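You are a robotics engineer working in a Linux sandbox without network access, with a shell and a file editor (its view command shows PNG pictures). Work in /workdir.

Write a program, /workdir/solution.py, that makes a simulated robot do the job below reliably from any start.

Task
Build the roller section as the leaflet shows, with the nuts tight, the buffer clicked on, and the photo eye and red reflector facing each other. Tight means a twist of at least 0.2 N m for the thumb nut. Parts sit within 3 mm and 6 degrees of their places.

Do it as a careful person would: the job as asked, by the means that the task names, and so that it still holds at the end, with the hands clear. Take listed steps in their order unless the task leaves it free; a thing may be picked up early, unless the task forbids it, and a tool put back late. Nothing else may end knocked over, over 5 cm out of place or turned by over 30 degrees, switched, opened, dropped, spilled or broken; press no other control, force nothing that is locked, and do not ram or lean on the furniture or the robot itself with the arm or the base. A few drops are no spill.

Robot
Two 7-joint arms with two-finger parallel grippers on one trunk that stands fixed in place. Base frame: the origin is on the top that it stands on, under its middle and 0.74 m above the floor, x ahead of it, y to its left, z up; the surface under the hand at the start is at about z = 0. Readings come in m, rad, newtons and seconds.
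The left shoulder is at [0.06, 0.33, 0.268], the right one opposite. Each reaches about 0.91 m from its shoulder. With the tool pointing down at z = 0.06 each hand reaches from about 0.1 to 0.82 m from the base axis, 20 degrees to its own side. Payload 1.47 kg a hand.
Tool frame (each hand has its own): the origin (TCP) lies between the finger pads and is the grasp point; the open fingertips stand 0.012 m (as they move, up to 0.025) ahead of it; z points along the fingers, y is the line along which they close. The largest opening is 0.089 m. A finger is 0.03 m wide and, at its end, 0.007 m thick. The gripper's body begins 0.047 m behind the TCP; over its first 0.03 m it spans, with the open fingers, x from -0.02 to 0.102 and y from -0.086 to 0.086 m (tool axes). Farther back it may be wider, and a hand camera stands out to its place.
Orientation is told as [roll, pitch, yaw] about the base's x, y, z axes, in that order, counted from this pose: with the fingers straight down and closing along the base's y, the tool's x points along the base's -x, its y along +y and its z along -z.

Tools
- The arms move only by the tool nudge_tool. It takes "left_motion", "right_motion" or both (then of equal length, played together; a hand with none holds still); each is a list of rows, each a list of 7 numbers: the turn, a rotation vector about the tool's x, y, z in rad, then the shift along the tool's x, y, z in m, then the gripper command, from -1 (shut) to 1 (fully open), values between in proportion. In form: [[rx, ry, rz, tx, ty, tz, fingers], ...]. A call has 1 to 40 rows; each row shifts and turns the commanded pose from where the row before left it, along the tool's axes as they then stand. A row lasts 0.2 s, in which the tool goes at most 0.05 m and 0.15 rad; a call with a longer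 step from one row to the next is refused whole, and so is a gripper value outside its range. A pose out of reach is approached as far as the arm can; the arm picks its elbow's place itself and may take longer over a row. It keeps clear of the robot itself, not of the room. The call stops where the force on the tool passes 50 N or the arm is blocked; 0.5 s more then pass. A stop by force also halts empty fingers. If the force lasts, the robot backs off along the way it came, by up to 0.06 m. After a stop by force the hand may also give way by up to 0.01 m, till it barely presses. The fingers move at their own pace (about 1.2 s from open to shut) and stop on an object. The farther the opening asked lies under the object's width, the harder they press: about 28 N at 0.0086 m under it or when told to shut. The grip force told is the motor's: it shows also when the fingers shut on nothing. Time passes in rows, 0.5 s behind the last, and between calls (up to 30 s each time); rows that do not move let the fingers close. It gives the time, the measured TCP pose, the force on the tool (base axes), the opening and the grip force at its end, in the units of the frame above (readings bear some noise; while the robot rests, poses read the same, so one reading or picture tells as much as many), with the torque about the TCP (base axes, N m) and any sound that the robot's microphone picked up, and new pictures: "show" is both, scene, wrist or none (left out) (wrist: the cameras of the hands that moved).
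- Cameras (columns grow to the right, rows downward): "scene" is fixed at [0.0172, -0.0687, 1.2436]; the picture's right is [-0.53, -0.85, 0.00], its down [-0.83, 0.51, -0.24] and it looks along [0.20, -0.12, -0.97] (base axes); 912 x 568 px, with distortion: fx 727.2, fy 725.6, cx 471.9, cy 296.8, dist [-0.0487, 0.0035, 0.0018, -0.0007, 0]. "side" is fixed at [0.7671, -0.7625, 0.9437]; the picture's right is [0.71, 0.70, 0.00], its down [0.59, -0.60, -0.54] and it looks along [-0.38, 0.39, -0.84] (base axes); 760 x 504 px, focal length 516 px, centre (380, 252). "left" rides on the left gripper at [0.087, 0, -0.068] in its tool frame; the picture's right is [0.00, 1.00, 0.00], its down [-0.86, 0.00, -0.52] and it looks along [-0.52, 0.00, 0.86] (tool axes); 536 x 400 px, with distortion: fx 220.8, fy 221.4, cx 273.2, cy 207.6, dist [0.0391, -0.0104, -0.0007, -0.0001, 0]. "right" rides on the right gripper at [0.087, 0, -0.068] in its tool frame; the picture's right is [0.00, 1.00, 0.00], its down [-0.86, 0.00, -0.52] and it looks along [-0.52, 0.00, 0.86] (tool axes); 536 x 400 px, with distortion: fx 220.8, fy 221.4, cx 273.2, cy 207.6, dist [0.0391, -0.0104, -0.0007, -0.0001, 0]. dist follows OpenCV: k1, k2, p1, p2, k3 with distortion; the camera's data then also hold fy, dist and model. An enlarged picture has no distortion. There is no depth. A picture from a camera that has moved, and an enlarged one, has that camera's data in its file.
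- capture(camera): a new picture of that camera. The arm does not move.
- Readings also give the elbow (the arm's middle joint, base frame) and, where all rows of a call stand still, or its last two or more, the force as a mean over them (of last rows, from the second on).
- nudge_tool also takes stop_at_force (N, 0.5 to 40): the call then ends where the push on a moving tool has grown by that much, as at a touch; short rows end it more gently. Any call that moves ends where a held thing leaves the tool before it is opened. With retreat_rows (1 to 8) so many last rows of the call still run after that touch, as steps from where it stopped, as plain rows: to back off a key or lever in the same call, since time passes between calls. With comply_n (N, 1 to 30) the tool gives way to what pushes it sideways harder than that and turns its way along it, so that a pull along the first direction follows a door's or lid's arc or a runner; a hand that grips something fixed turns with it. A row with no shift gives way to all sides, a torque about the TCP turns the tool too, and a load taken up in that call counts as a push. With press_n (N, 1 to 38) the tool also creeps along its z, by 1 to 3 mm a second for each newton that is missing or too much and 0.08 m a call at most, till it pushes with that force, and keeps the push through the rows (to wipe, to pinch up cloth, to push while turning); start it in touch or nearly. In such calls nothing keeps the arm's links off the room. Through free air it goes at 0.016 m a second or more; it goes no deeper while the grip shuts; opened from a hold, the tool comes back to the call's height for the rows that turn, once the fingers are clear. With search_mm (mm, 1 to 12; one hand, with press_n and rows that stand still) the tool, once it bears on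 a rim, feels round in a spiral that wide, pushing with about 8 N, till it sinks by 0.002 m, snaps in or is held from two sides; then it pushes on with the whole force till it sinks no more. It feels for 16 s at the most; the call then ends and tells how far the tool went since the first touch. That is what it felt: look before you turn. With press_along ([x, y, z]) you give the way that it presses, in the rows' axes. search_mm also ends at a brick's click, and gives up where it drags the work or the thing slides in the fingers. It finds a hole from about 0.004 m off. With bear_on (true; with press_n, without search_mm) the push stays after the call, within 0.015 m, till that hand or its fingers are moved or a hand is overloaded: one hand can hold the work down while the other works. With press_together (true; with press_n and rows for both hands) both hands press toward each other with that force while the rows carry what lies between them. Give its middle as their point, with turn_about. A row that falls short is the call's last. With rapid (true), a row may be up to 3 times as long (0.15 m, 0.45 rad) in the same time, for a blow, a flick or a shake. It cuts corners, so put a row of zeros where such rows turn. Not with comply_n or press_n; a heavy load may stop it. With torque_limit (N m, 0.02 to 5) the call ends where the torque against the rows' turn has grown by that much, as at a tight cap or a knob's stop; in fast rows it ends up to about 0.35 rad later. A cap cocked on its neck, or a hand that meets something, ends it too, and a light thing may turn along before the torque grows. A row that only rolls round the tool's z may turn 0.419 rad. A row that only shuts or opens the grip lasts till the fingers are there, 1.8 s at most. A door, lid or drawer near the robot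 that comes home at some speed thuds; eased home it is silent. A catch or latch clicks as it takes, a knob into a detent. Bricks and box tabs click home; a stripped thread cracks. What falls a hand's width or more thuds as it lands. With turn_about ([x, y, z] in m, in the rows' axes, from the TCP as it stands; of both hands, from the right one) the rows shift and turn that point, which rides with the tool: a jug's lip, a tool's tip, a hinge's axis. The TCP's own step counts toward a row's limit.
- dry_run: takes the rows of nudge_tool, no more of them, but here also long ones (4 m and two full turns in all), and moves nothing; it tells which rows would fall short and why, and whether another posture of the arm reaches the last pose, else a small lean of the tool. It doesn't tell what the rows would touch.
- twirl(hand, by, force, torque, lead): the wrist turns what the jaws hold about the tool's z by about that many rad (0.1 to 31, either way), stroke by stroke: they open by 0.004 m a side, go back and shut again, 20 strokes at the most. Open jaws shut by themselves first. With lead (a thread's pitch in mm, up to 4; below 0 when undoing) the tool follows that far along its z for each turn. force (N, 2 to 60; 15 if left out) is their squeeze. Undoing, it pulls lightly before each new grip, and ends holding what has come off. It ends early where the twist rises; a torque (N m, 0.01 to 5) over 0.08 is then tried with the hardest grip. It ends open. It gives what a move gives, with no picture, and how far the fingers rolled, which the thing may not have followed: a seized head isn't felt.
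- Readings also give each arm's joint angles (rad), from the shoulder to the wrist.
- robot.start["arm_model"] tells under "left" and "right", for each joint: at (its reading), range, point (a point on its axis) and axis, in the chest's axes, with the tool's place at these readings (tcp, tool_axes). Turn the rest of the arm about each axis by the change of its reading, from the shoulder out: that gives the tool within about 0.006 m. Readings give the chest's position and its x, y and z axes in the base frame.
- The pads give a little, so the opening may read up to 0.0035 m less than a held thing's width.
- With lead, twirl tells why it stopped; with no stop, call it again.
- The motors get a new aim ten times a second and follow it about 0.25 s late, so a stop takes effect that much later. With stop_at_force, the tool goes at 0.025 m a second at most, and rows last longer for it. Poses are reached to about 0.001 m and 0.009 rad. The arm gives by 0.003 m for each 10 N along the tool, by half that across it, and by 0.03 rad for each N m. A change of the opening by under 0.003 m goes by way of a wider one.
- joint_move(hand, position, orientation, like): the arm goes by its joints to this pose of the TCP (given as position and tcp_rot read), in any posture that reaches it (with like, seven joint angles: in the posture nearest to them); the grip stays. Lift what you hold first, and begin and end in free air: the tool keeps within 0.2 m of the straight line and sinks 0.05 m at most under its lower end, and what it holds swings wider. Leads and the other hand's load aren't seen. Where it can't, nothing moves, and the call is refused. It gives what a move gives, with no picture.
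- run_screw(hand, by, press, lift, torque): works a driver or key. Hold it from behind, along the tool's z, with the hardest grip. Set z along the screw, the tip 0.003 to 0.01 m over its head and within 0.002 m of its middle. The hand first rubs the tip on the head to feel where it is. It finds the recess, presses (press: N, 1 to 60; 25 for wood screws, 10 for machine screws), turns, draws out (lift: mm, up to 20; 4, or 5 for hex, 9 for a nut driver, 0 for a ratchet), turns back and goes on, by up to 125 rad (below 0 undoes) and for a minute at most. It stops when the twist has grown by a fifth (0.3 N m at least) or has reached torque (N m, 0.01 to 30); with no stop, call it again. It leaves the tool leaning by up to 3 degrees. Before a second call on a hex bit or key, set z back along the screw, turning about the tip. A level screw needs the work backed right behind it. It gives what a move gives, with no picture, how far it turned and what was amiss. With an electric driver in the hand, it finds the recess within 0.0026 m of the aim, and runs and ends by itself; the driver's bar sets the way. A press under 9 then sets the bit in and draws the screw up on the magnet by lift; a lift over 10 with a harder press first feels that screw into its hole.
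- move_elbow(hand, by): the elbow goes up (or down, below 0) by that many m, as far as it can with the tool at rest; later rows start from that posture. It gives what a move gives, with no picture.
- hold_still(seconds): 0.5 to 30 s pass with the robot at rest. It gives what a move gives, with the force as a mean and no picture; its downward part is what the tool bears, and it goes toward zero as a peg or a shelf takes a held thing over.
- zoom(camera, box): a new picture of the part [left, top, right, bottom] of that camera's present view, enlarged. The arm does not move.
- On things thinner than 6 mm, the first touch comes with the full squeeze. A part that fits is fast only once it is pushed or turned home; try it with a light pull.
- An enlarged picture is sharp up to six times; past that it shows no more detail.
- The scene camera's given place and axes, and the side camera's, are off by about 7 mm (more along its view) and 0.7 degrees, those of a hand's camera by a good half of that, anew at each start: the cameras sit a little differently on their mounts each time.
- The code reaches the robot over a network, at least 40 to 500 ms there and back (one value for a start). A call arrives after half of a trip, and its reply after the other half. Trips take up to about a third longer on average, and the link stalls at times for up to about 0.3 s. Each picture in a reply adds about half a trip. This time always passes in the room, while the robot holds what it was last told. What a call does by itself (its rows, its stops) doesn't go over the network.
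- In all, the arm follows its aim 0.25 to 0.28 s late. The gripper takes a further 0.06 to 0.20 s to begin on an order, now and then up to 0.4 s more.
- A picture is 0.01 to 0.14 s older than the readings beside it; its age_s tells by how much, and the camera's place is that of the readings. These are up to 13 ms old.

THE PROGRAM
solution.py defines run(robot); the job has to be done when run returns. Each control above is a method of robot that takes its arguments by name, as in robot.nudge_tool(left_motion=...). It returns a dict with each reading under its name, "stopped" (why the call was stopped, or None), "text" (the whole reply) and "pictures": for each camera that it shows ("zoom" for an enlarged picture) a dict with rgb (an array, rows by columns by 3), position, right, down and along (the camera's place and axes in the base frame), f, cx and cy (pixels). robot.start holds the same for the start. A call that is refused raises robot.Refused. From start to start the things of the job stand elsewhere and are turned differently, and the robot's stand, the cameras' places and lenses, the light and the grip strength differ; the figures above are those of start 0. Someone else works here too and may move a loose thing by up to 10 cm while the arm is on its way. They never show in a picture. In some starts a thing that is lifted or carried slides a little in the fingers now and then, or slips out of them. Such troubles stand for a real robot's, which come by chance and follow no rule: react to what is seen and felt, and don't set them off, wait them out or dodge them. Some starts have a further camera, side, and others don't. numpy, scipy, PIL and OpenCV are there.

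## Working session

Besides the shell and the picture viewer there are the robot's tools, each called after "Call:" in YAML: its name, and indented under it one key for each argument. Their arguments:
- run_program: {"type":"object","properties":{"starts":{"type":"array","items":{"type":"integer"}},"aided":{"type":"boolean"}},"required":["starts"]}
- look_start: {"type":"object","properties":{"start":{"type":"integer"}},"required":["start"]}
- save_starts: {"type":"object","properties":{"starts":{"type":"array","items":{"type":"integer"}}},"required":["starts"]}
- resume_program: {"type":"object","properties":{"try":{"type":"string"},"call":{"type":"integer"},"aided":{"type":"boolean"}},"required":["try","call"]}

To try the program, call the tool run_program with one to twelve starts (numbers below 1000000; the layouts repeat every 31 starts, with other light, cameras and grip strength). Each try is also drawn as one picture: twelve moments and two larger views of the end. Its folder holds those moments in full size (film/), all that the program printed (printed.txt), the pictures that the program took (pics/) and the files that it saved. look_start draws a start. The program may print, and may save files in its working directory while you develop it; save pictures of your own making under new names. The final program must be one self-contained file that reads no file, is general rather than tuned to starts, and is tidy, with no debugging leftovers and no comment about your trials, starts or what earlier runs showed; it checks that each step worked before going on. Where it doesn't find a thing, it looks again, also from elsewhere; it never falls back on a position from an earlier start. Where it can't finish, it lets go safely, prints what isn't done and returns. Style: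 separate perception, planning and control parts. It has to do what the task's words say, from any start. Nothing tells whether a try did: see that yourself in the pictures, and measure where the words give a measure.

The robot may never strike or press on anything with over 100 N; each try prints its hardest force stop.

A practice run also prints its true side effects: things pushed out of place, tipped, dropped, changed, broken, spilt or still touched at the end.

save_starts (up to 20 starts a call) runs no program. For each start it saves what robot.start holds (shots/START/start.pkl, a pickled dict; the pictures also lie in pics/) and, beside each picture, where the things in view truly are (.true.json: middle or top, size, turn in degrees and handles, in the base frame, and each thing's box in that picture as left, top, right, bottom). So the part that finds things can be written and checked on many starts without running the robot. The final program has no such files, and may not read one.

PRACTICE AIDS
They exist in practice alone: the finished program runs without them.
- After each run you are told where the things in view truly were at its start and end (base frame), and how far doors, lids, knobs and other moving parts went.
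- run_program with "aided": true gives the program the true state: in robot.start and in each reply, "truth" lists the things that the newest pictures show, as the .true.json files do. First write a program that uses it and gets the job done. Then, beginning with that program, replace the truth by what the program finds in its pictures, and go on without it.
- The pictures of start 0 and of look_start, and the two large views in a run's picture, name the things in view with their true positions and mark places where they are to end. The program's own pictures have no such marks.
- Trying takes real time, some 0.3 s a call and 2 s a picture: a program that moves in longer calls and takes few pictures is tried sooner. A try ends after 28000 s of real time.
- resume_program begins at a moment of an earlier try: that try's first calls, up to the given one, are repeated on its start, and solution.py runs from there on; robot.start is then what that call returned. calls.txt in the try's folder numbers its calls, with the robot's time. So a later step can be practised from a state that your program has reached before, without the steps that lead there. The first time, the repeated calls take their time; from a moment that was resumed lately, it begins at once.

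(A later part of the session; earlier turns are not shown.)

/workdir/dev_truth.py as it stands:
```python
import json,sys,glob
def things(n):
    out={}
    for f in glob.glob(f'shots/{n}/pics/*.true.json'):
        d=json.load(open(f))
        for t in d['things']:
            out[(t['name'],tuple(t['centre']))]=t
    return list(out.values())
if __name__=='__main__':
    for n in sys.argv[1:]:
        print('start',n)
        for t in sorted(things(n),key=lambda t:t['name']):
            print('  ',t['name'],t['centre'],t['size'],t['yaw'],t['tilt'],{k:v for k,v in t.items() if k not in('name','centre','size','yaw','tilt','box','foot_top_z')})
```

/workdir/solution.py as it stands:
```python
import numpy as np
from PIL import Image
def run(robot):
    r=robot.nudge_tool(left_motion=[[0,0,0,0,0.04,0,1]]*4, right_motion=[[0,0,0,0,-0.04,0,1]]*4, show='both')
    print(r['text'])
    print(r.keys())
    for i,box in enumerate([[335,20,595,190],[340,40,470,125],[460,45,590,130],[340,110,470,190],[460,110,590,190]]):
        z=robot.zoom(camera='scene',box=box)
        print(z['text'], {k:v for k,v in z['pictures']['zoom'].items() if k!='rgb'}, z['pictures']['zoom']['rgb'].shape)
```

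Call:
run_program:
  starts: [5]

```text
start 5: the program ran to its end; ended at 3 s after 6 calls; force stops 0; side effects: none; picture: runs/003_start5/film.png
truly, at the start (base frame, m): conveyor bed plate middle [0.421, -0.048, 0.046], turned -84.0 degrees; slotted side rail middle [0.388, -0.289, 0.018], turned 3.0 degrees; guide bar middle [0.365, -0.399, 0.009], turned -2.0 degrees; slotted side rail middle [0.358, -0.348, 0.018], turned -3.0 degrees; guide bar middle [0.548, -0.479, 0.009], turned -8.0 degrees; steel roller middle [0.202, 0.272, 0.022], turned -88.0 degrees; steel roller middle [0.295, 0.274, 0.022], turned -88.0 degrees; steel roller middle [0.645, 0.364, 0.016], turned -9.0 degrees; red rubber roller middle [0.308, 0.481, 0.016], turned -178.0 degrees; steel roller middle [0.249, 0.273, 0.022], turned -88.0 degrees; red rubber roller middle [0.388, 0.277, 0.022], turned -88.0 degrees; end stop middle [0.247, 0.414, 0.031], turned -86.0 degrees; post sleeve middle [0.247, -0.035, 0.028], turned 22.0 degrees; post sleeve middle [0.133, -0.121, 0.028], turned -32.0 degrees; photo eye middle [0.096, 0.033, 0.011], turned -25.0 degrees; reflector middle [0.091, 0.222, 0.011], turned -165.0 degrees
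truly, at the end (base frame, m): conveyor bed plate middle [0.421, -0.048, 0.046], turned -84.0 degrees; slotted side rail middle [0.388, -0.289, 0.018], turned 3.0 degrees; guide bar middle [0.365, -0.399, 0.009], turned -2.0 degrees; slotted side rail middle [0.358, -0.348, 0.018], turned -3.0 degrees; guide bar middle [0.548, -0.479, 0.009], turned -8.0 degrees; steel roller middle [0.202, 0.272, 0.022], turned -88.0 degrees; steel roller middle [0.295, 0.274, 0.022], turned -88.0 degrees; steel roller middle [0.645, 0.364, 0.016], turned -9.0 degrees; red rubber roller middle [0.308, 0.481, 0.016], turned -178.0 degrees; steel roller middle [0.249, 0.273, 0.022], turned -88.0 degrees; red rubber roller middle [0.388, 0.277, 0.022], turned -88.0 degrees; end stop middle [0.247, 0.414, 0.031], turned -86.0 degrees; post sleeve middle [0.247, -0.035, 0.028], turned 22.0 degrees; post sleeve middle [0.133, -0.121, 0.028], turned -32.0 degrees; photo eye middle [0.096, 0.033, 0.011], turned -25.0 degrees; reflector middle [0.091, 0.222, 0.011], turned -165.0 degrees
4727, 0.5234]
right_position: [0.4205, -0.3538, 0.3046]
right_tcp_rot: [0.004, -0.002, 0.0]
right_ft_force: [-1.1, -0.4, 0.6]
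right_torque: [0.01, 0.03, 0.03]
right_opening: 0.0887
right_grasp_force: 0.0
right_joint angles: [1.196, -0.791, -0.895, 2.173, -0.586, 1.536, -2.644]
right_elbow: [0.0318, -0.5188, 0.4969]
left joints allow a turn about the tool's z of: [1.571, -6.283]
right joints allow a turn about the tool's z of: [6.283, -1.047]
chest position: [-0.0, 0.0, 0.2679]
chest axes: [[1.0, 0.0, 0.0], [0.0, 1.0, 0.0], [0.0, 0.0, 1.0]]
dict_keys(['stopped', 'text', 't', 'left_position', 'left_tcp_rot', 'left_ft_force', 'left_torque', 'left_opening', 'left_grasp_force', 'left_joint angles', 'left_elbow', 'right_position', 'right_tcp_rot', 'right_ft_force', 'right_torque', 'right_opening', 'right_grasp_force', 'right_joint angles', 'right_elbow', "left joints allow a turn about the tool's z of", "right joints allow a turn about the tool's z of", 'chest position', 'chest axes', 'pictures'])
3.29 times; it has an f, cx and cy of its own {'position': array([ 0.057 , -0.0926,  1.2505]), 'right': array([ 0.0829, -0.9966,  0.    ]), 'down': array([-0.9737, -0.081 , -0.2128]), 'along': array([ 0.2121,  0.0176, -0.9771]), 'f': 2127.1, 'cx': 478.5, 'cy': 923.9, 'age_s': 0.111} (572, 912, 3)
6.54 times; it has an f, cx and cy of its own {'position': array([ 0.057 , -0.0926,  1.2505]), 'right': array([ 0.0829, -0.9966,  0.    ]), 'down': array([-0.9737, -0.081 , -0.2128]), 'along': array([ 0.2121,  0.0176, -0.9771]), 'f': 4233.1, 'cx': 897.7, 'cy': 1702.8, 'age_s': 0.114} (572, 912, 3)
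6.55 times; it has an f, cx and cy of its own {'position': array([ 0.057 , -0.0926,  1.2505]), 'right': array([ 0.0829, -0.9966,  0.    ]), 'down': array([-0.9737, -0.081 , -0.2128]), 'along': array([ 0.2121,  0.0176, -0.9771]), 'f': 4237.3, 'cx': 104.0, 'cy': 1670.8, 'age_s': 0.083} (572, 912, 3)
6.97 times; it has an f, cx and cy of its own {'position': array([ 0.057 , -0.0926,  1.2505]), 'right': array([ 0.0829, -0.9966,  0.    ]), 'down': array([-0.9737, -0.081 , -0.2128]), 'along': array([ 0.2121,  0.0176, -0.9771]), 'f': 4508.6, 'cx': 924.7, 'cy': 1316.3, 'age_s': 0.109} (572, 912, 3)
6.97 times; it has an f, cx and cy of its own {'position': array([ 0.057 , -0.0926,  1.2505]), 'right': array([ 0.0829, -0.9966,  0.    ]), 'down': array([-0.9737, -0.081 , -0.2128]), 'along': array([ 0.2121,  0.0176, -0.9771]), 'f': 4508.6, 'cx': 83.0, 'cy': 1316.3, 'age_s': 0.101} (572, 912, 3)
```

```bash
cd /workdir; ls -R runs/003_start5 | head -40; cat runs/003_start5/calls.txt; head -12 runs/003_start5/printed.txt
```

```text
runs/003_start5:
calls.txt
film
film.png
pics
printed.txt
solution.py

runs/003_start5/film:
00_0s.png
01_0s.png
02_0s.png
03_2s.png
04_2s.png
05_2s.png
06_2s.png
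07_2s.png
08_2s.png
09_3s.png
10_3s.png
11_3s.png

runs/003_start5/pics:
000_left.json
000_left.png
000_right.json
000_right.png
000_scene.json
000_scene.png
000_side.json
000_side.png
001_left.json
001_left.png
001_right.json
001_right.png
001_scene.json
001_scene.png
002_zoom.json
002_zoom.png
003_zoom.json
1 1.5 s nudge_tool
2 1.9 s zoom
3 2.2 s zoom
4 2.5 s zoom
5 2.8 s zoom
6 3.0 s zoom
t: 1.5
left_position: [0.3678, 0.2961, 0.3329]
left_tcp_rot: [-0.003, 0.0, 0.0]
left_ft_force: [-0.2, 0.3, -1.2]
left_torque: [-0.01, -0.01, 0.0]
left_opening: 0.0889
left_grasp_force: 0.1
left_joint angles: [0.904, -0.714, -0.545, 2.246, -0.344, 1.532, -2.655]
left_elbow: [-0.0178, 0.4727, 0.5234]
right_position: [0.4205, -0.3538, 0.3046]
right_tcp_rot: [0.004, -0.002, 0.0]
right_ft_force: [-1.1, -0.4, 0.6]
```

View /workdir/runs/003_start5/pics/002_zoom.png

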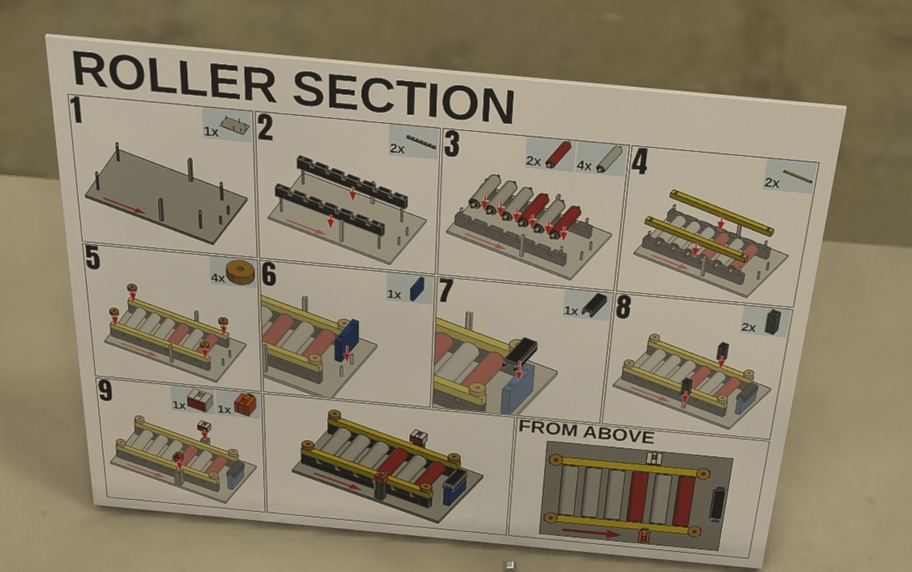

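```bash
cd /workdir; python3 -c "
from PIL import Image
ims=[Image.open(f'runs/003_start5/pics/00{n}_zoom.png') for n in range(3,7)]
W,H=912,572
o=Image.new('RGB',(W*2,H*2))
for k,i in enumerate(ims): o.paste(i,((k%2)*W,(k//2)*H))
o.save('pics/m1.png')
"
```

```text
(no output)
```

View /workdir/pics/m1.png

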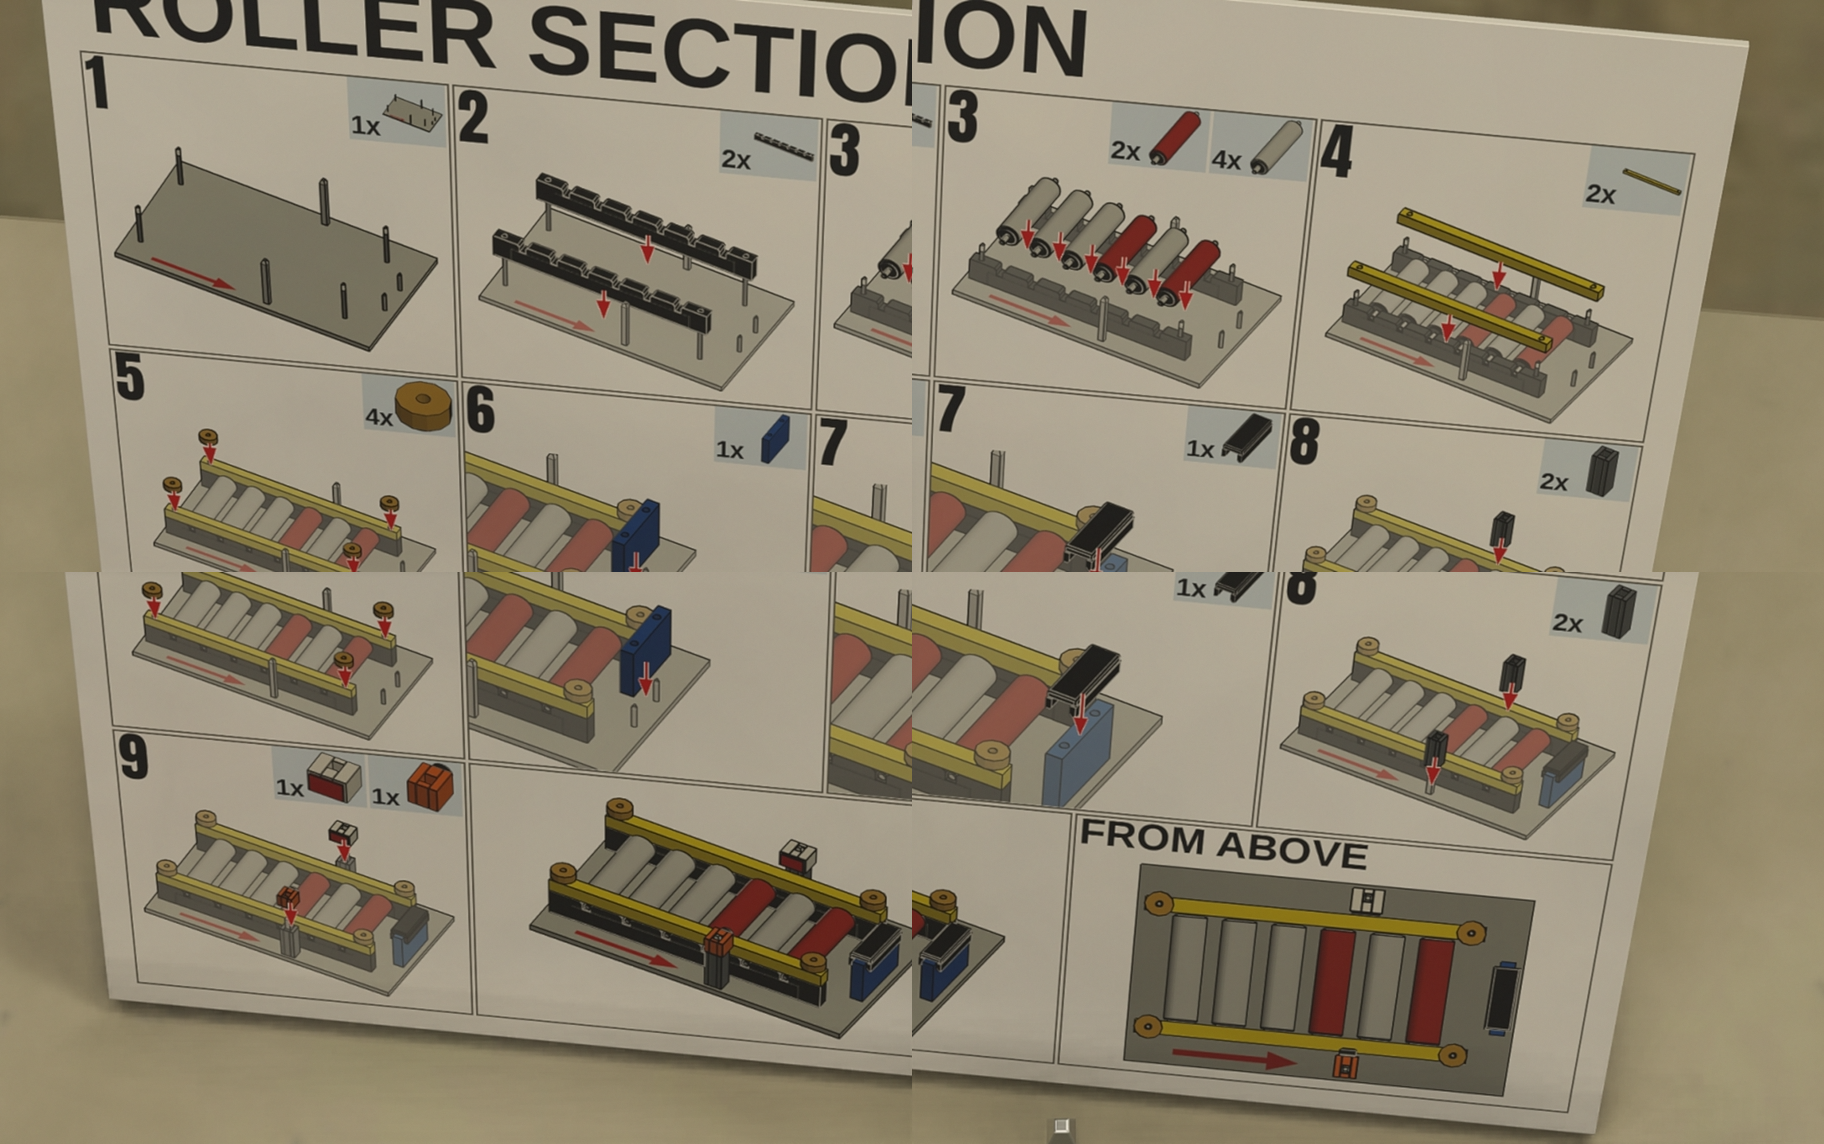

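```bash
cd /workdir; cat > dev_util.py <<'E'
import json,pickle,numpy as np,cv2
from PIL import Image
def load(path):
    p=json.load(open(path.replace('.png','.json'))); p['rgb']=np.array(Image.open(path).convert('RGB')); return p
def project(p,P):
    P=np.asarray(P,float); d=P-np.array(p['position'])
    x=d@np.array(p['right']); y=d@np.array(p['down']); z=d@np.array(p['along'])
    z=np.maximum(z,1e-4)
    x=x/z;y=y/z
    if p.get('dist') is not None:
        k1,k2,p1,p2,k3=p['dist']; r2=np.minimum(x*x+y*y,3.0); g=1+k1*r2+k2*r2*r2+k3*r2**3
        x,y=x*g+2*p1*x*y+p2*(r2+2*x*x),y*g+p1*(r2+2*y*y)+2*p2*x*y
    return np.stack([p['f']*x+p['cx'],p.get('fy',p['f'])*y+p['cy']],-1)
def warp(p,origin,eu,ev,w,h,res):
    u,v=np.meshgrid(np.arange(w),np.arange(h))
    P=np.asarray(origin)+u[...,None]*res*np.asarray(eu)+v[...,None]*res*np.asarray(ev)
    m=project(p,P).astype(np.float32)
    return cv2.remap(p['rgb'],m[...,0],m[...,1],cv2.INTER_CUBIC)
def top(p,x0,x1,y0,y1,z,res):
    return warp(p,[x1,y1,z],[0,-1,0],[-1,0,0],int((y1-y0)/res),int((x1-x0)/res),res)
def sheet(ims,cols,path,labels=None):
    H=max(i.shape[0] for i in ims);W=max(i.shape[1] for i in ims)
    rows=(len(ims)+cols-1)//cols
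    o=np.zeros((rows*H,cols*W,3),np.uint8)
    for k,i in enumerate(ims):
        if i.ndim==2: i=np.dstack([i]*3)
        i=np.ascontiguousarray(i).astype(np.uint8)
        if labels: cv2.putText(i,str(labels[k]),(3,16),cv2.FONT_HERSHEY_SIMPLEX,0.55,(0,255,255),2)
        o[(k//cols)*H:(k//cols)*H+i.shape[0],(k%cols)*W:(k%cols)*W+i.shape[1]]=i
    Image.fromarray(o).save(path)
E
python3 - <<'E'
from dev_util import *
from dev_truth import things
ims=[]
for n in range(31):
    p=[t for t in things(n) if 'plate' in t['name']][0]
    c=p['centre']
    cam=load(f'shots/{n}/pics/000_right.png')
    ims.append(top(cam,c[0]-0.13,c[0]+0.33,c[1]-0.24,c[1]+0.2,0.02,0.0019))
sheet(ims,8,'pics/m1.png',list(map(str,range(31))))
E
```

```text
(no output)
```

View /workdir/pics/m1.png

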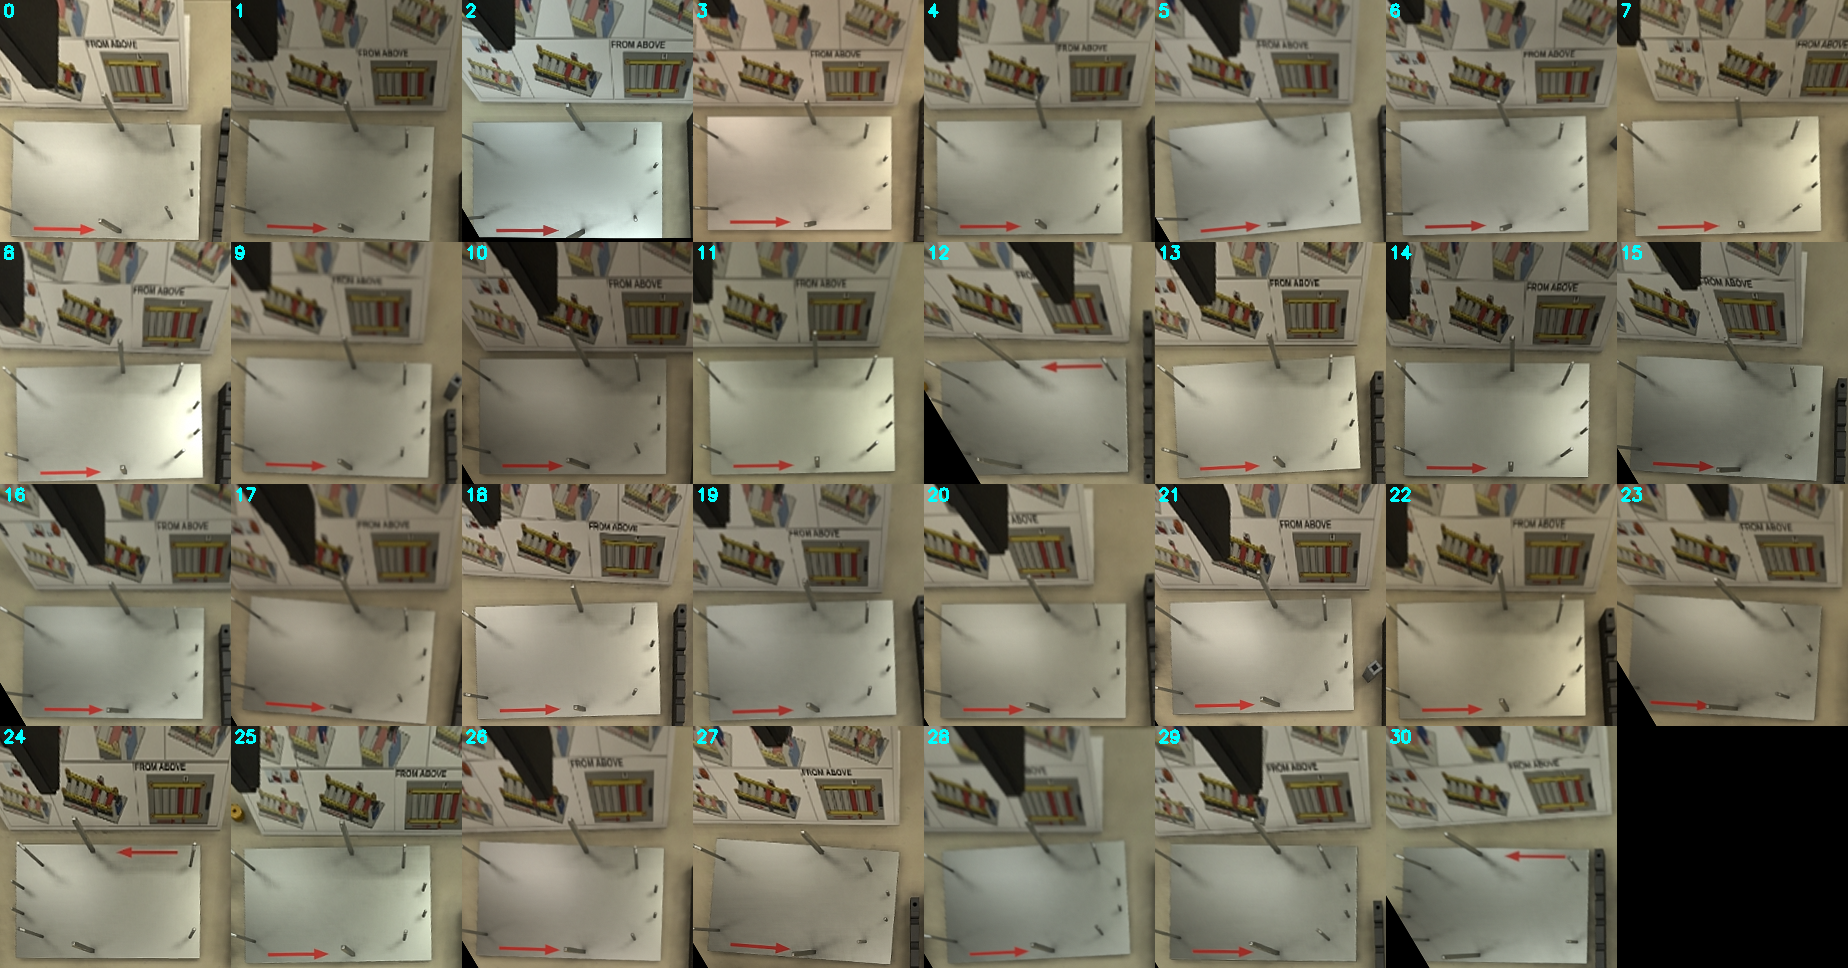

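```bash
cd /workdir; mkdir -p src; cat > src/explore_base.py <<'E'
import numpy as np, time
from scipy.spatial.transform import Rotation as Rot
R0=np.diag([-1.,1,-1])
def rot_of(rpy): return Rot.from_euler('xyz',rpy).as_matrix()@R0
def down(yaw,pitch=0.,roll=0.): return Rot.from_euler('z',yaw).as_matrix()@Rot.from_euler('xy',[roll,pitch]).as_matrix()@R0
class X:
    def __init__(s,robot):
        s.r=robot; s.last=robot.start; s.grip={'left':1,'right':1}
    def pose(s,h): return np.array(s.last[h+'_position']),rot_of(s.last[h+'_tcp_rot'])
    def rows(s,p0,R0_,p1,R1,g,step=0.045,ang=0.14):
        rv=Rot.from_matrix(R0_.T@R1).as_rotvec()
        n=int(max(1,np.ceil(np.linalg.norm(p1-p0)/step),np.ceil(np.linalg.norm(rv)/ang)))
        out=[];R=R0_
        for i in range(n):
            out.append([*(rv/n),*(R.T@(p1-p0)/n),g]); R=R@Rot.from_rotvec(rv/n).as_matrix()
        return [[float(v) for v in r] for r in out]
    def go(s,h,p,R=None,g=None,step=0.045,still=0,**kw):
        p0,R0_=s.pose(h)
        if g is not None: s.grip[h]=g
        rows=s.rows(p0,R0_,np.array(p,float),R0_ if R is None else R,s.grip[h],step)+[[0,0,0,0,0,0,s.grip[h]]]*still
        return s.send(h,rows,**kw)
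    def send(s,h,rows,**kw):
        s.last=s.r.nudge_tool(**{h+'_motion':rows},**kw)
        s.show(h); return s.last
    def show(s,h,tag=''):
        l=s.last
        print(tag,h,'t',l['t'],l[h+'_position'],l[h+'_tcp_rot'],'F',l[h+'_ft_force'],'T',l[h+'_torque'],'op',l[h+'_opening'],l[h+'_grasp_force'],l['stopped'] or '',{k:v for k,v in l.items() if 'sound' in k or 'heard' in k} or '')
    def zoom_at(s,h,P,k):
        p,R=s.pose(h)
        d=R.T@(np.array(P)-p)-[0.087,0,-0.068]
        x=d[1];y=d@[-0.856,0,-0.517];z=d@[-0.517,0,0.856]
        c=s.r.start['pictures'][h]; H,W=c['rgb'].shape[:2]
        u=c['cx']+c['f']*x/z;v=c['cy']+c['f']*y/z
        w=W/k/2;hh=H/k/2
        u=np.clip(u,w,W-w);v=np.clip(v,hh,H-hh)
        return s.r.zoom(camera=h,box=[int(u-w),int(v-hh),int(u+w),int(v+hh)])
E
cat src/explore_base.py > solution.py; cat >> solution.py <<'E'
def run(robot):
    x=X(robot)
    print(robot.start['truth'][:2] if isinstance(robot.start['truth'],list) else robot.start['truth'])
    x.show('left')
    for i in range(3): x.send('left',[[0,0,0,0,0,0,1]])
    x.send('left',[[0,0,0,0,0.04,0,1]]*3)
    for i in range(3): x.send('left',[[0,0,0,0,0,0,1]])
    for i in range(4): x.send('left',[[0,0,0,0,0.0005,0,1]])
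    for i in range(4): x.send('left',[[0,0,0,0,-0.0005,0,1]])
    for i in range(4): x.send('left',[[0,0,0,0.0005,0,0,1]])
    for i in range(4): x.send('left',[[0,0,0,0,0,0.0005,1]])
    for i in range(4): x.send('left',[[0,0,0.002,0,0,0,1]])
    for i in range(4): x.send('left',[[0,0,-0.002,0,0,0,1]])
    for i in range(4): x.send('left',[[0,0.002,0,0,0,0,1]])
    x.last=robot.hold_still(seconds=2); x.show('left')
    t=time.time(); r=robot.capture(camera='left'); print(time.time()-t, r['text'], r.keys())
    r=robot.dry_run(left_motion=[[0,0,0,-0.6,0,0,1]]); print(r['text'], r.keys())
    r=robot.dry_run(left_motion=[[0,0,0,0.1,-0.1,0,1],[0,0,2,0,0,0,1]]); print(r['text'], r.keys())
    r=robot.dry_run(left_motion=[[0,0,0,0,-0.45,0,1]]); print(r['text'], r.keys())
E
```

```text
(no output)
```

Call:
run_program:
  starts: [5]
  aided: true

```text
start 5: the program ran to its end; ended at 35 s after 40 calls; force stops 0; side effects: none; picture: runs/004_start5/film.png
truly, at the start (base frame, m): conveyor bed plate middle [0.421, -0.048, 0.046], turned -84.0 degrees; slotted side rail middle [0.388, -0.289, 0.018], turned 3.0 degrees; guide bar middle [0.365, -0.399, 0.009], turned -2.0 degrees; slotted side rail middle [0.358, -0.348, 0.018], turned -3.0 degrees; guide bar middle [0.548, -0.479, 0.009], turned -8.0 degrees; steel roller middle [0.202, 0.272, 0.022], turned -88.0 degrees; steel roller middle [0.295, 0.274, 0.022], turned -88.0 degrees; steel roller middle [0.645, 0.364, 0.016], turned -9.0 degrees; red rubber roller middle [0.308, 0.481, 0.016], turned -178.0 degrees; steel roller middle [0.249, 0.273, 0.022], turned -88.0 degrees; red rubber roller middle [0.388, 0.277, 0.022], turned -88.0 degrees; end stop middle [0.247, 0.414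, 0.031], turned -86.0 degrees; post sleeve middle [0.247, -0.035, 0.028], turned 22.0 degrees; post sleeve middle [0.133, -0.121, 0.028], turned -32.0 degrees; photo eye middle [0.096, 0.033, 0.011], turned -25.0 degrees; reflector middle [0.091, 0.222, 0.011], turned -165.0 degrees
truly, at the end (base frame, m): conveyor bed plate middle [0.421, -0.048, 0.046], turned -84.0 degrees; slotted side rail middle [0.388, -0.289, 0.018], turned 3.0 degrees; guide bar middle [0.365, -0.399, 0.009], turned -2.0 degrees; slotted side rail middle [0.358, -0.348, 0.018], turned -3.0 degrees; guide bar middle [0.548, -0.479, 0.009], turned -8.0 degrees; steel roller middle [0.202, 0.272, 0.022], turned -88.0 degrees; steel roller middle [0.295, 0.274, 0.022], turned -88.0 degrees; steel roller middle [0.645, 0.364, 0.016], turned -9.0 degrees; red rubber roller middle [0.308, 0.481, 0.016], turned -178.0 degrees; steel roller middle [0.249, 0.273, 0.022], turned -88.0 degrees; red rubber roller middle [0.388, 0.277, 0.022], turned -88.0 degrees; end stop middle [0.247, 0.414, 0.031], turned -86.0 degrees; post sleeve middle [0.247, -0.035, 0.028], turned 22.0 degrees; post sleeve middle [0.133, -0.121, 0.028], turned -32.0 degrees; photo eye middle [0.096, 0.033, 0.011], turned -25.0 degrees; reflector middle [0.091, 0.222, 0.011], turned -165.0 degrees
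.331] [0.0, 0.0, 0.0] F [0.4, 0.2, -0.5] T [0.02, 0.02, 0.0] op 0.0889 0.1  
 left t 19.8 [0.3652, 0.2565, 0.3299] [0.0, 0.0, 0.0] F [1.0, -0.4, -0.1] T [0.04, 0.02, 0.0] op 0.0889 0.0  
 left t 20.6 [0.3648, 0.257, 0.3295] [0.0, 0.0, 0.0] F [0.1, -0.9, -0.7] T [-0.02, 0.02, 0.0] op 0.0889 0.1  
 left t 21.5 [0.3648, 0.2569, 0.3296] [0.0, 0.0, 0.0] F [-0.1, -0.3, 0.2] T [-0.01, -0.02, 0.0] op 0.0889 0.1  
 left t 22.4 [0.3648, 0.2569, 0.3296] [0.0, 0.0, 0.0] F [-0.2, 0.1, -0.5] T [-0.04, -0.04, 0.02] op 0.0889 0.0  
 left t 23.2 [0.3648, 0.2567, 0.3304] [0.0, 0.0, -0.009] F [-0.4, 0.7, 0.1] T [0.04, 0.0, 0.0] op 0.0889 0.1  
 left t 24.1 [0.3647, 0.2568, 0.3304] [0.0, 0.0, -0.009] F [0.3, 0.3, -0.3] T [0.01, -0.01, 0.02] op 0.0889 0.1  
 left t 25.0 [0.3647, 0.2568, 0.3304] [0.0, 0.0, -0.009] F [0.4, 0.1, 0.5] T [0.01, 0.01, 0.01] op 0.0889 0.0  
 left t 25.9 [0.3647, 0.2568, 0.3304] [0.0, 0.0, -0.009] F [0.1, -0.2, 0.4] T [0.0, -0.02, 0.02] op 0.0889 0.1  
 left t 26.7 [0.3647, 0.2568, 0.3303] [0.0, 0.0, 0.0] F [0.9, -0.1, 0.5] T [0.03, 0.01, -0.01] op 0.0889 0.0  
 left t 27.6 [0.3647, 0.2568, 0.3303] [0.0, 0.0, 0.0] F [-0.3, -0.1, 0.8] T [0.0, 0.01, 0.01] op 0.0889 0.0  
 left t 28.5 [0.3647, 0.2568, 0.3303] [0.0, 0.0, 0.0] F [0.5, 0.0, 0.3] T [0.02, -0.03, 0.01] op 0.0889 0.0  
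 left t 29.4 [0.3647, 0.2568, 0.3303] [0.0, 0.0, 0.0] F [0.7, 0.1, -0.1] T [-0.03, 0.02, -0.03] op 0.0889 0.0  
 left t 30.2 [0.3648, 0.2567, 0.3303] [0.0, 0.009, 0.0] F [0.5, 0.0, 0.2] T [-0.01, 0.02, 0.01] op 0.0889 0.1  
 left t 31.1 [0.3648, 0.2568, 0.3303] [0.0, 0.009, 0.0] F [-0.2, 0.3, -0.2] T [0.03, -0.02, 0.02] op 0.0889 0.2  
 left t 33.7 [0.3648, 0.2568, 0.3303] [0.0, 0.009, 0.0] F [0.2, -0.1, 0.5] T [-0.02, 0.02, 0.01] op 0.0889 0.0  
1.9908335208892822 taken dict_keys(['stopped', 'text', 'taken', 'truth', 'pictures'])
left hand would fall short: row 1 (row 1: joint 7 at its end (1 is at the shoulder); short by 0.262 m and 0.0 rad; no clear posture reaches the last pose from here) dict_keys(['stopped', 'text', 'left hand would fall short', 'truth', 'pictures'])
every row is in reach dict_keys(['stopped', 'text', 'every row is in reach', 'truth', 'pictures'])
left hand would fall short: row 1 (row 1: the arm would meet the other arm; short by 0.059 m and 0.0 rad; no clear posture reaches the last pose from here; it does with the tool turned by [-0.524, 0.0, 0.0] rad about the base axes) dict_keys(['stopped', 'text', 'left hand would fall short', 'truth', 'pictures'])
```

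```bash
cd /workdir; cut -c1-150 runs/004_start5/printed.txt | head -26
```

```text
[{'name': 'conveyor bed plate', 'centre': [0.421, -0.048, 0.046], 'size': [0.363, 0.224, 0.091], 'yaw': -84.0, 'tilt': 0, 'foot_top_z': [0.0, 0.091]},
 left t 0.0 [0.3667, 0.1371, 0.3321] [0.0, 0.0, 0.0] F [0.2, 0.2, 0.2] T [0.02, 0.01, 0.0] op 0.0889 0.1  
 left t 0.9 [0.3666, 0.1372, 0.332] [0.0, 0.0, 0.0] F [0.6, 0.6, 0.5] T [-0.01, 0.01, -0.05] op 0.0889 0.0  
 left t 1.8 [0.3666, 0.1372, 0.3321] [0.0, 0.0, 0.0] F [0.1, -0.8, -1.1] T [0.03, 0.03, 0.0] op 0.0889 0.1  
 left t 2.6 [0.3666, 0.1372, 0.3321] [0.0, 0.0, 0.0] F [0.3, 0.2, 0.0] T [0.01, 0.02, -0.02] op 0.0889 0.0  
 left t 4.0 [0.3682, 0.2572, 0.3312] [-0.002, 0.0, 0.0] F [0.3, 0.7, -0.4] T [-0.03, 0.0, 0.02] op 0.0889 0.1  
 left t 4.9 [0.3681, 0.2567, 0.3311] [0.0, 0.0, 0.0] F [0.2, -0.2, -0.1] T [0.02, 0.01, 0.03] op 0.0889 0.1  
 left t 5.8 [0.3681, 0.2567, 0.3311] [0.0, 0.0, 0.0] F [-0.5, -0.3, 0.6] T [-0.02, -0.05, -0.02] op 0.0889 0.1  
 left t 6.7 [0.3681, 0.2567, 0.3311] [0.0, 0.0, 0.0] F [-0.9, -0.6, 0.3] T [0.01, 0.03, 0.01] op 0.0889 0.1  
 left t 7.5 [0.3681, 0.2567, 0.3311] [0.0, 0.0, 0.0] F [1.3, -0.2, 0.1] T [-0.02, 0.01, 0.04] op 0.0889 0.0  
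 left t 8.4 [0.3682, 0.2578, 0.3311] [0.0, 0.0, 0.0] F [-0.8, 0.6, 0.2] T [-0.01, 0.02, 0.01] op 0.0889 0.1  
 left t 9.3 [0.3671, 0.2588, 0.3313] [0.0, 0.0, 0.0] F [0.1, -0.5, -0.8] T [-0.03, 0.03, -0.02] op 0.0889 0.1  
 left t 10.2 [0.3671, 0.2587, 0.3313] [0.0, 0.0, 0.0] F [0.4, -0.1, -0.2] T [-0.01, -0.06, 0.0] op 0.0889 0.2  
 left t 11.0 [0.3671, 0.2587, 0.332] [0.0, 0.0, 0.0] F [0.1, 0.5, 0.6] T [-0.02, 0.0, -0.02] op 0.0889 0.0  
 left t 11.9 [0.3671, 0.2587, 0.3319] [0.0, 0.0, 0.0] F [0.7, 0.3, 0.5] T [0.03, -0.02, -0.01] op 0.0889 0.0  
 left t 12.8 [0.3672, 0.2577, 0.332] [0.0, 0.0, 0.0] F [-0.4, -0.2, -0.2] T [-0.01, -0.01, 0.01] op 0.0889 0.1  
 left t 13.7 [0.3672, 0.2578, 0.332] [0.0, 0.0, 0.0] F [0.8, 0.7, -0.3] T [0.01, 0.01, 0.0] op 0.0889 0.1  
 left t 14.5 [0.3672, 0.2578, 0.332] [0.0, 0.0, 0.0] F [0.5, -0.6, -0.2] T [0.0, 0.02, 0.04] op 0.0889 0.2  
 left t 15.4 [0.3661, 0.2574, 0.332] [0.0, 0.0, 0.0] F [0.2, -0.6, 0.1] T [-0.01, 0.01, -0.01] op 0.0889 0.0  
 left t 16.3 [0.3661, 0.2574, 0.332] [0.0, 0.0, 0.0] F [-0.3, -1.0, -1.1] T [-0.01, 0.01, 0.04] op 0.0889 0.1  
 left t 17.1 [0.365, 0.2575, 0.332] [0.0, 0.0, 0.0] F [0.1, 0.6, 0.4] T [0.01, 0.0, 0.01] op 0.0889 0.0  
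 left t 18.0 [0.365, 0.2562, 0.3308] [0.0, 0.0, 0.0] F [0.1, -0.2, 1.1] T [0.0, -0.01, 0.01] op 0.0889 0.1  
 left t 18.9 [0.364, 0.2574, 0.331] [0.0, 0.0, 0.0] F [0.4, 0.2, -0.5] T [0.02, 0.02, 0.0] op 0.0889 0.1  
 left t 19.8 [0.3652, 0.2565, 0.3299] [0.0, 0.0, 0.0] F [1.0, -0.4, -0.1] T [0.04, 0.02, 0.0] op 0.0889 0.0  
 left t 20.6 [0.3648, 0.257, 0.3295] [0.0, 0.0, 0.0] F [0.1, -0.9, -0.7] T [-0.02, 0.02, 0.0] op 0.0889 0.1  
 left t 21.5 [0.3648, 0.2569, 0.3296] [0.0, 0.0, 0.0] F [-0.1, -0.3, 0.2] T [-0.01, -0.02, 0.0] op 0.0889 0.1  
```

```bash
cd /workdir; python3 - <<'E'
from dev_util import *
p=load('runs/003_start5/pics/001_scene.png')
im=top(p,-0.1,0.8,-0.6,0.6,0.0,0.001).copy()
for x in np.arange(0,0.8,0.1):
    cv2.putText(im,f'{x:.1f}',(0,int((0.8-x)*1000)),0,0.5,(255,0,0),1); cv2.line(im,(0,int((0.8-x)*1000)),(1200,int((0.8-x)*1000)),(255,0,0),1)
for y in np.arange(-0.5,0.6,0.1):
    cv2.putText(im,f'{y:.1f}',(int((0.6-y)*1000),12),0,0.5,(255,0,0),1); cv2.line(im,(int((0.6-y)*1000),0),(int((0.6-y)*1000),900),(255,0,0),1)
Image.fromarray(im).save('pics/m1.png')
E
```

```text
(no output)
```

View /workdir/pics/m1.png

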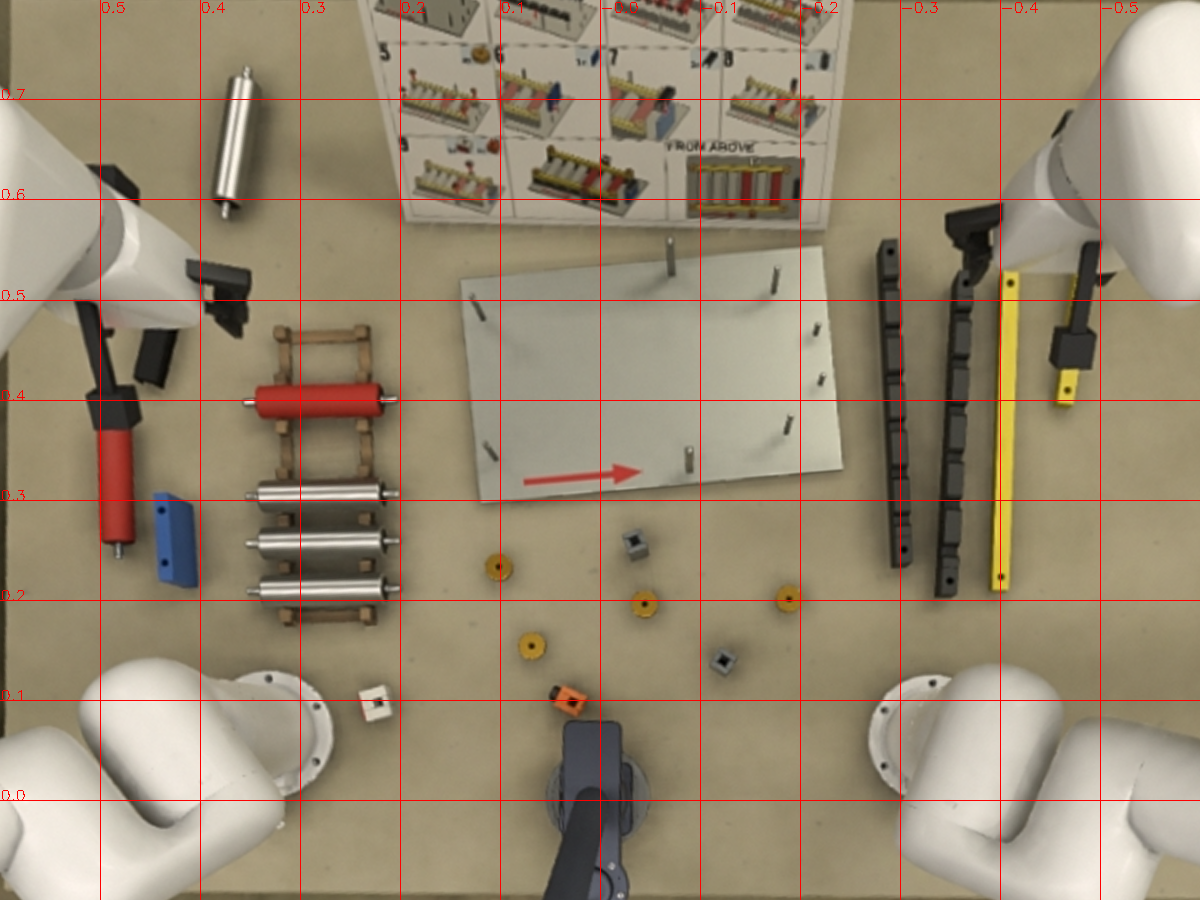

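```bash
cd /workdir; cat src/explore_base.py > solution.py; cat >> solution.py <<'E'
def run(robot):
    x=X(robot)
    def look(h,P,d=0.22,yaw=0.,k=5,pitch=0):
        R=down(yaw,pitch); P=np.array(P)
        p=P-R@(np.array([0.087,0,-0.068])+d*np.array([-0.517,0,0.856]))
        x.go(h,p,R,still=1); x.zoom_at(h,P,k)
    x.go('right',[0.38,-0.4,0.25])
    look('left',[0.44,0.435,0.01],yaw=0.0,k=4)      #1 buffer
    look('left',[0.44,0.435,0.01],yaw=0.0,k=4,pitch=-0.5)      #2 buffer
    look('left',[0.247,0.414,0.03],yaw=1.0,k=4)   #3 end stop
    look('left',[0.388,0.277,0.02],yaw=0.,k=2.5)   #4 rack
    look('left',[0.225,0.10,0.005],yaw=0.,k=6)   #5 nut
    look('left',[0.247,-0.035,0.03],yaw=-0.6,k=5)   #6 sleeve
    look('left',[0.35,0.11,0.035],yaw=0.,k=5,pitch=-0.5)   #7 stud
    look('left',[0.33,-0.085,0.05],yaw=-0.5,k=4,pitch=-0.5,d=0.25)   #8 post
    x.go('left',[0.38,0.3,0.25],down(0))
    look('right',[0.44,-0.215,0.02],yaw=0.6,k=4,pitch=-0.4)   #9 pins
    look('right',[0.26,-0.296,0.03],yaw=0.,k=5,pitch=0.4)   #10 rail end
    look('right',[0.27,-0.296,0.03],yaw=1.2,k=3,pitch=-0.4)   #11 rail side
    look('right',[0.23,-0.395,0.018],yaw=0.,k=6,pitch=0.4)   #12 bar end
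    x.go('right',[0.38,-0.4,0.25],down(0))
    for P in ([0.096,0.033,0.011],[0.091,0.222,0.011],[0.421,-0.048,0.0]):
        c=robot.start['pictures']['scene']; d=np.array(P)-c['position']
        u=c['cx']+c['f']*(d@c['right'])/(d@c['along']); v=c['cy']+c['f']*(d@c['down'])/(d@c['along'])
        w=76 if P[2] else 120
        robot.zoom(camera='scene',box=[int(u-w),int(v-w*0.62),int(u+w),int(v+w*0.62)])
E
```

```text
(no output)
```

Call:
run_program:
  starts: [5]

```text
start 5: the program ran to its end; ended at 36 s after 30 calls; force stops 0; side effects: none; picture: runs/005_start5/film.png
truly, at the start (base frame, m): conveyor bed plate middle [0.421, -0.048, 0.046], turned -84.0 degrees; slotted side rail middle [0.388, -0.289, 0.018], turned 3.0 degrees; guide bar middle [0.365, -0.399, 0.009], turned -2.0 degrees; slotted side rail middle [0.358, -0.348, 0.018], turned -3.0 degrees; guide bar middle [0.548, -0.479, 0.009], turned -8.0 degrees; steel roller middle [0.202, 0.272, 0.022], turned -88.0 degrees; steel roller middle [0.295, 0.274, 0.022], turned -88.0 degrees; steel roller middle [0.645, 0.364, 0.016], turned -9.0 degrees; red rubber roller middle [0.308, 0.481, 0.016], turned -178.0 degrees; steel roller middle [0.249, 0.273, 0.022], turned -88.0 degrees; red rubber roller middle [0.388, 0.277, 0.022], turned -88.0 degrees; end stop middle [0.247, 0.414, 0.031], turned -86.0 degrees; post sleeve middle [0.247, -0.035, 0.028], turned 22.0 degrees; post sleeve middle [0.133, -0.121, 0.028], turned -32.0 degrees; photo eye middle [0.096, 0.033, 0.011], turned -25.0 degrees; reflector middle [0.091, 0.222, 0.011], turned -165.0 degrees
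truly, at the end (base frame, m): conveyor bed plate middle [0.421, -0.048, 0.046], turned -84.0 degrees; slotted side rail middle [0.388, -0.289, 0.018], turned 3.0 degrees; guide bar middle [0.365, -0.399, 0.009], turned -2.0 degrees; slotted side rail middle [0.358, -0.348, 0.018], turned -3.0 degrees; guide bar middle [0.548, -0.479, 0.009], turned -8.0 degrees; steel roller middle [0.202, 0.272, 0.022], turned -88.0 degrees; steel roller middle [0.295, 0.274, 0.022], turned -88.0 degrees; steel roller middle [0.645, 0.364, 0.016], turned -9.0 degrees; red rubber roller middle [0.308, 0.481, 0.016], turned -178.0 degrees; steel roller middle [0.249, 0.273, 0.022], turned -88.0 degrees; red rubber roller middle [0.388, 0.277, 0.022], turned -88.0 degrees; end stop middle [0.247, 0.414, 0.031], turned -86.0 degrees; post sleeve middle [0.247, -0.035, 0.028], turned 22.0 degrees; post sleeve middle [0.133, -0.121, 0.028], turned -32.0 degrees; photo eye middle [0.096, 0.033, 0.011], turned -25.0 degrees; reflector middle [0.091, 0.222, 0.011], turned -165.0 degrees
 right t 1.9 [0.3798, -0.4002, 0.2505] [0.002, -0.002, -0.001] F [0.0, 0.0, 0.6] T [-0.02, 0.02, 0.06] op 0.0887 0.1  
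 left t 4.5 [0.4141, 0.4358, 0.1314] [-0.002, 0.0, 0.0] F [-0.4, 0.7, 0.3] T [0.03, 0.03, 0.0] op 0.0889 0.1  
 left t 6.4 [0.3574, 0.4345, 0.1022] [0.002, -0.499, 0.002] F [-0.8, -0.3, 0.0] T [0.0, 0.0, 0.01] op 0.0889 0.0  
 left t 9.2 [0.2332, 0.3905, 0.1504] [0.0, -0.004, 0.991] F [-0.2, -0.5, 0.2] T [-0.01, 0.0, 0.01] op 0.0889 0.1  
 left t 11.9 [0.3617, 0.279, 0.1401] [-0.003, 0.002, 0.003] F [-1.4, -0.3, -0.5] T [0.01, 0.01, -0.02] op 0.0889 0.1  
 left t 14.2 [0.1975, 0.1002, 0.1247] [-0.003, 0.0, 0.005] F [-0.1, -0.4, -0.9] T [-0.02, 0.01, 0.01] op 0.0889 0.0  
 left t 16.3 [0.2249, -0.0205, 0.1489] [0.005, 0.005, -0.605] F [-0.5, 0.9, -0.3] T [0.01, 0.03, 0.01] op 0.0889 0.0  
 left t 18.6 [0.2707, 0.1098, 0.128] [-0.005, -0.499, 0.003] F [-0.3, -1.4, -0.1] T [-0.05, -0.01, 0.01] op 0.0889 0.0  
 left t 20.5 [0.2336, -0.0334, 0.1575] [-0.002, -0.503, -0.497] F [0.3, 0.5, 0.7] T [-0.02, -0.01, 0.0] op 0.0889 0.0  
 left t 23.4 [0.3803, 0.3014, 0.2514] [-0.003, 0.002, 0.0] F [0.4, 0.8, 0.7] T [-0.01, 0.01, 0.01] op 0.0889 0.0  
 right t 25.4 [0.3807, -0.2536, 0.1208] [0.0, -0.398, 0.599] F [-0.1, 0.3, 0.1] T [0.05, 0.01, 0.01] op 0.0887 0.1  
 right t 28.1 [0.2836, -0.2965, 0.1495] [-0.002, 0.398, 0.0] F [0.4, 0.3, 0.0] T [0.01, 0.0, 0.0] op 0.0887 0.1  
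 right t 30.6 [0.2573, -0.3405, 0.1379] [0.117, -0.132, 0.778] F [0.9, 1.0, 0.5] T [0.01, 0.04, 0.01] op 0.0887 0.1  
 right t 33.2 [0.2524, -0.395, 0.1386] [-0.003, 0.398, -0.002] F [0.5, -0.2, 0.2] T [0.02, -0.02, 0.0] op 0.0887 0.0  
 right t 35.0 [0.3801, -0.4002, 0.2507] [0.002, 0.0, 0.0] F [-0.6, 0.9, 0.4] T [-0.01, -0.01, 0.0] op 0.0887 0.0
```

```bash
cd /workdir; python3 - <<'E'
from dev_util import *
import glob
fs=sorted(glob.glob('runs/005_start5/pics/*_zoom.png'))
ims=[load(f)['rgb'] for f in fs]
print([i.shape for i in ims])
sheet(ims[:12],3,'pics/m1.png',range(1,13))
sheet([ims[12][150:450,300:620],ims[13][150:450,300:620]],2,'pics/m2.png')
E
```

```text
[(396, 536, 3), (396, 536, 3), (396, 536, 3), (396, 536, 3), (396, 536, 3), (396, 536, 3), (396, 536, 3), (396, 536, 3), (396, 536, 3), (396, 536, 3), (396, 536, 3), (396, 536, 3), (572, 912, 3), (572, 912, 3), (572, 912, 3)]
```

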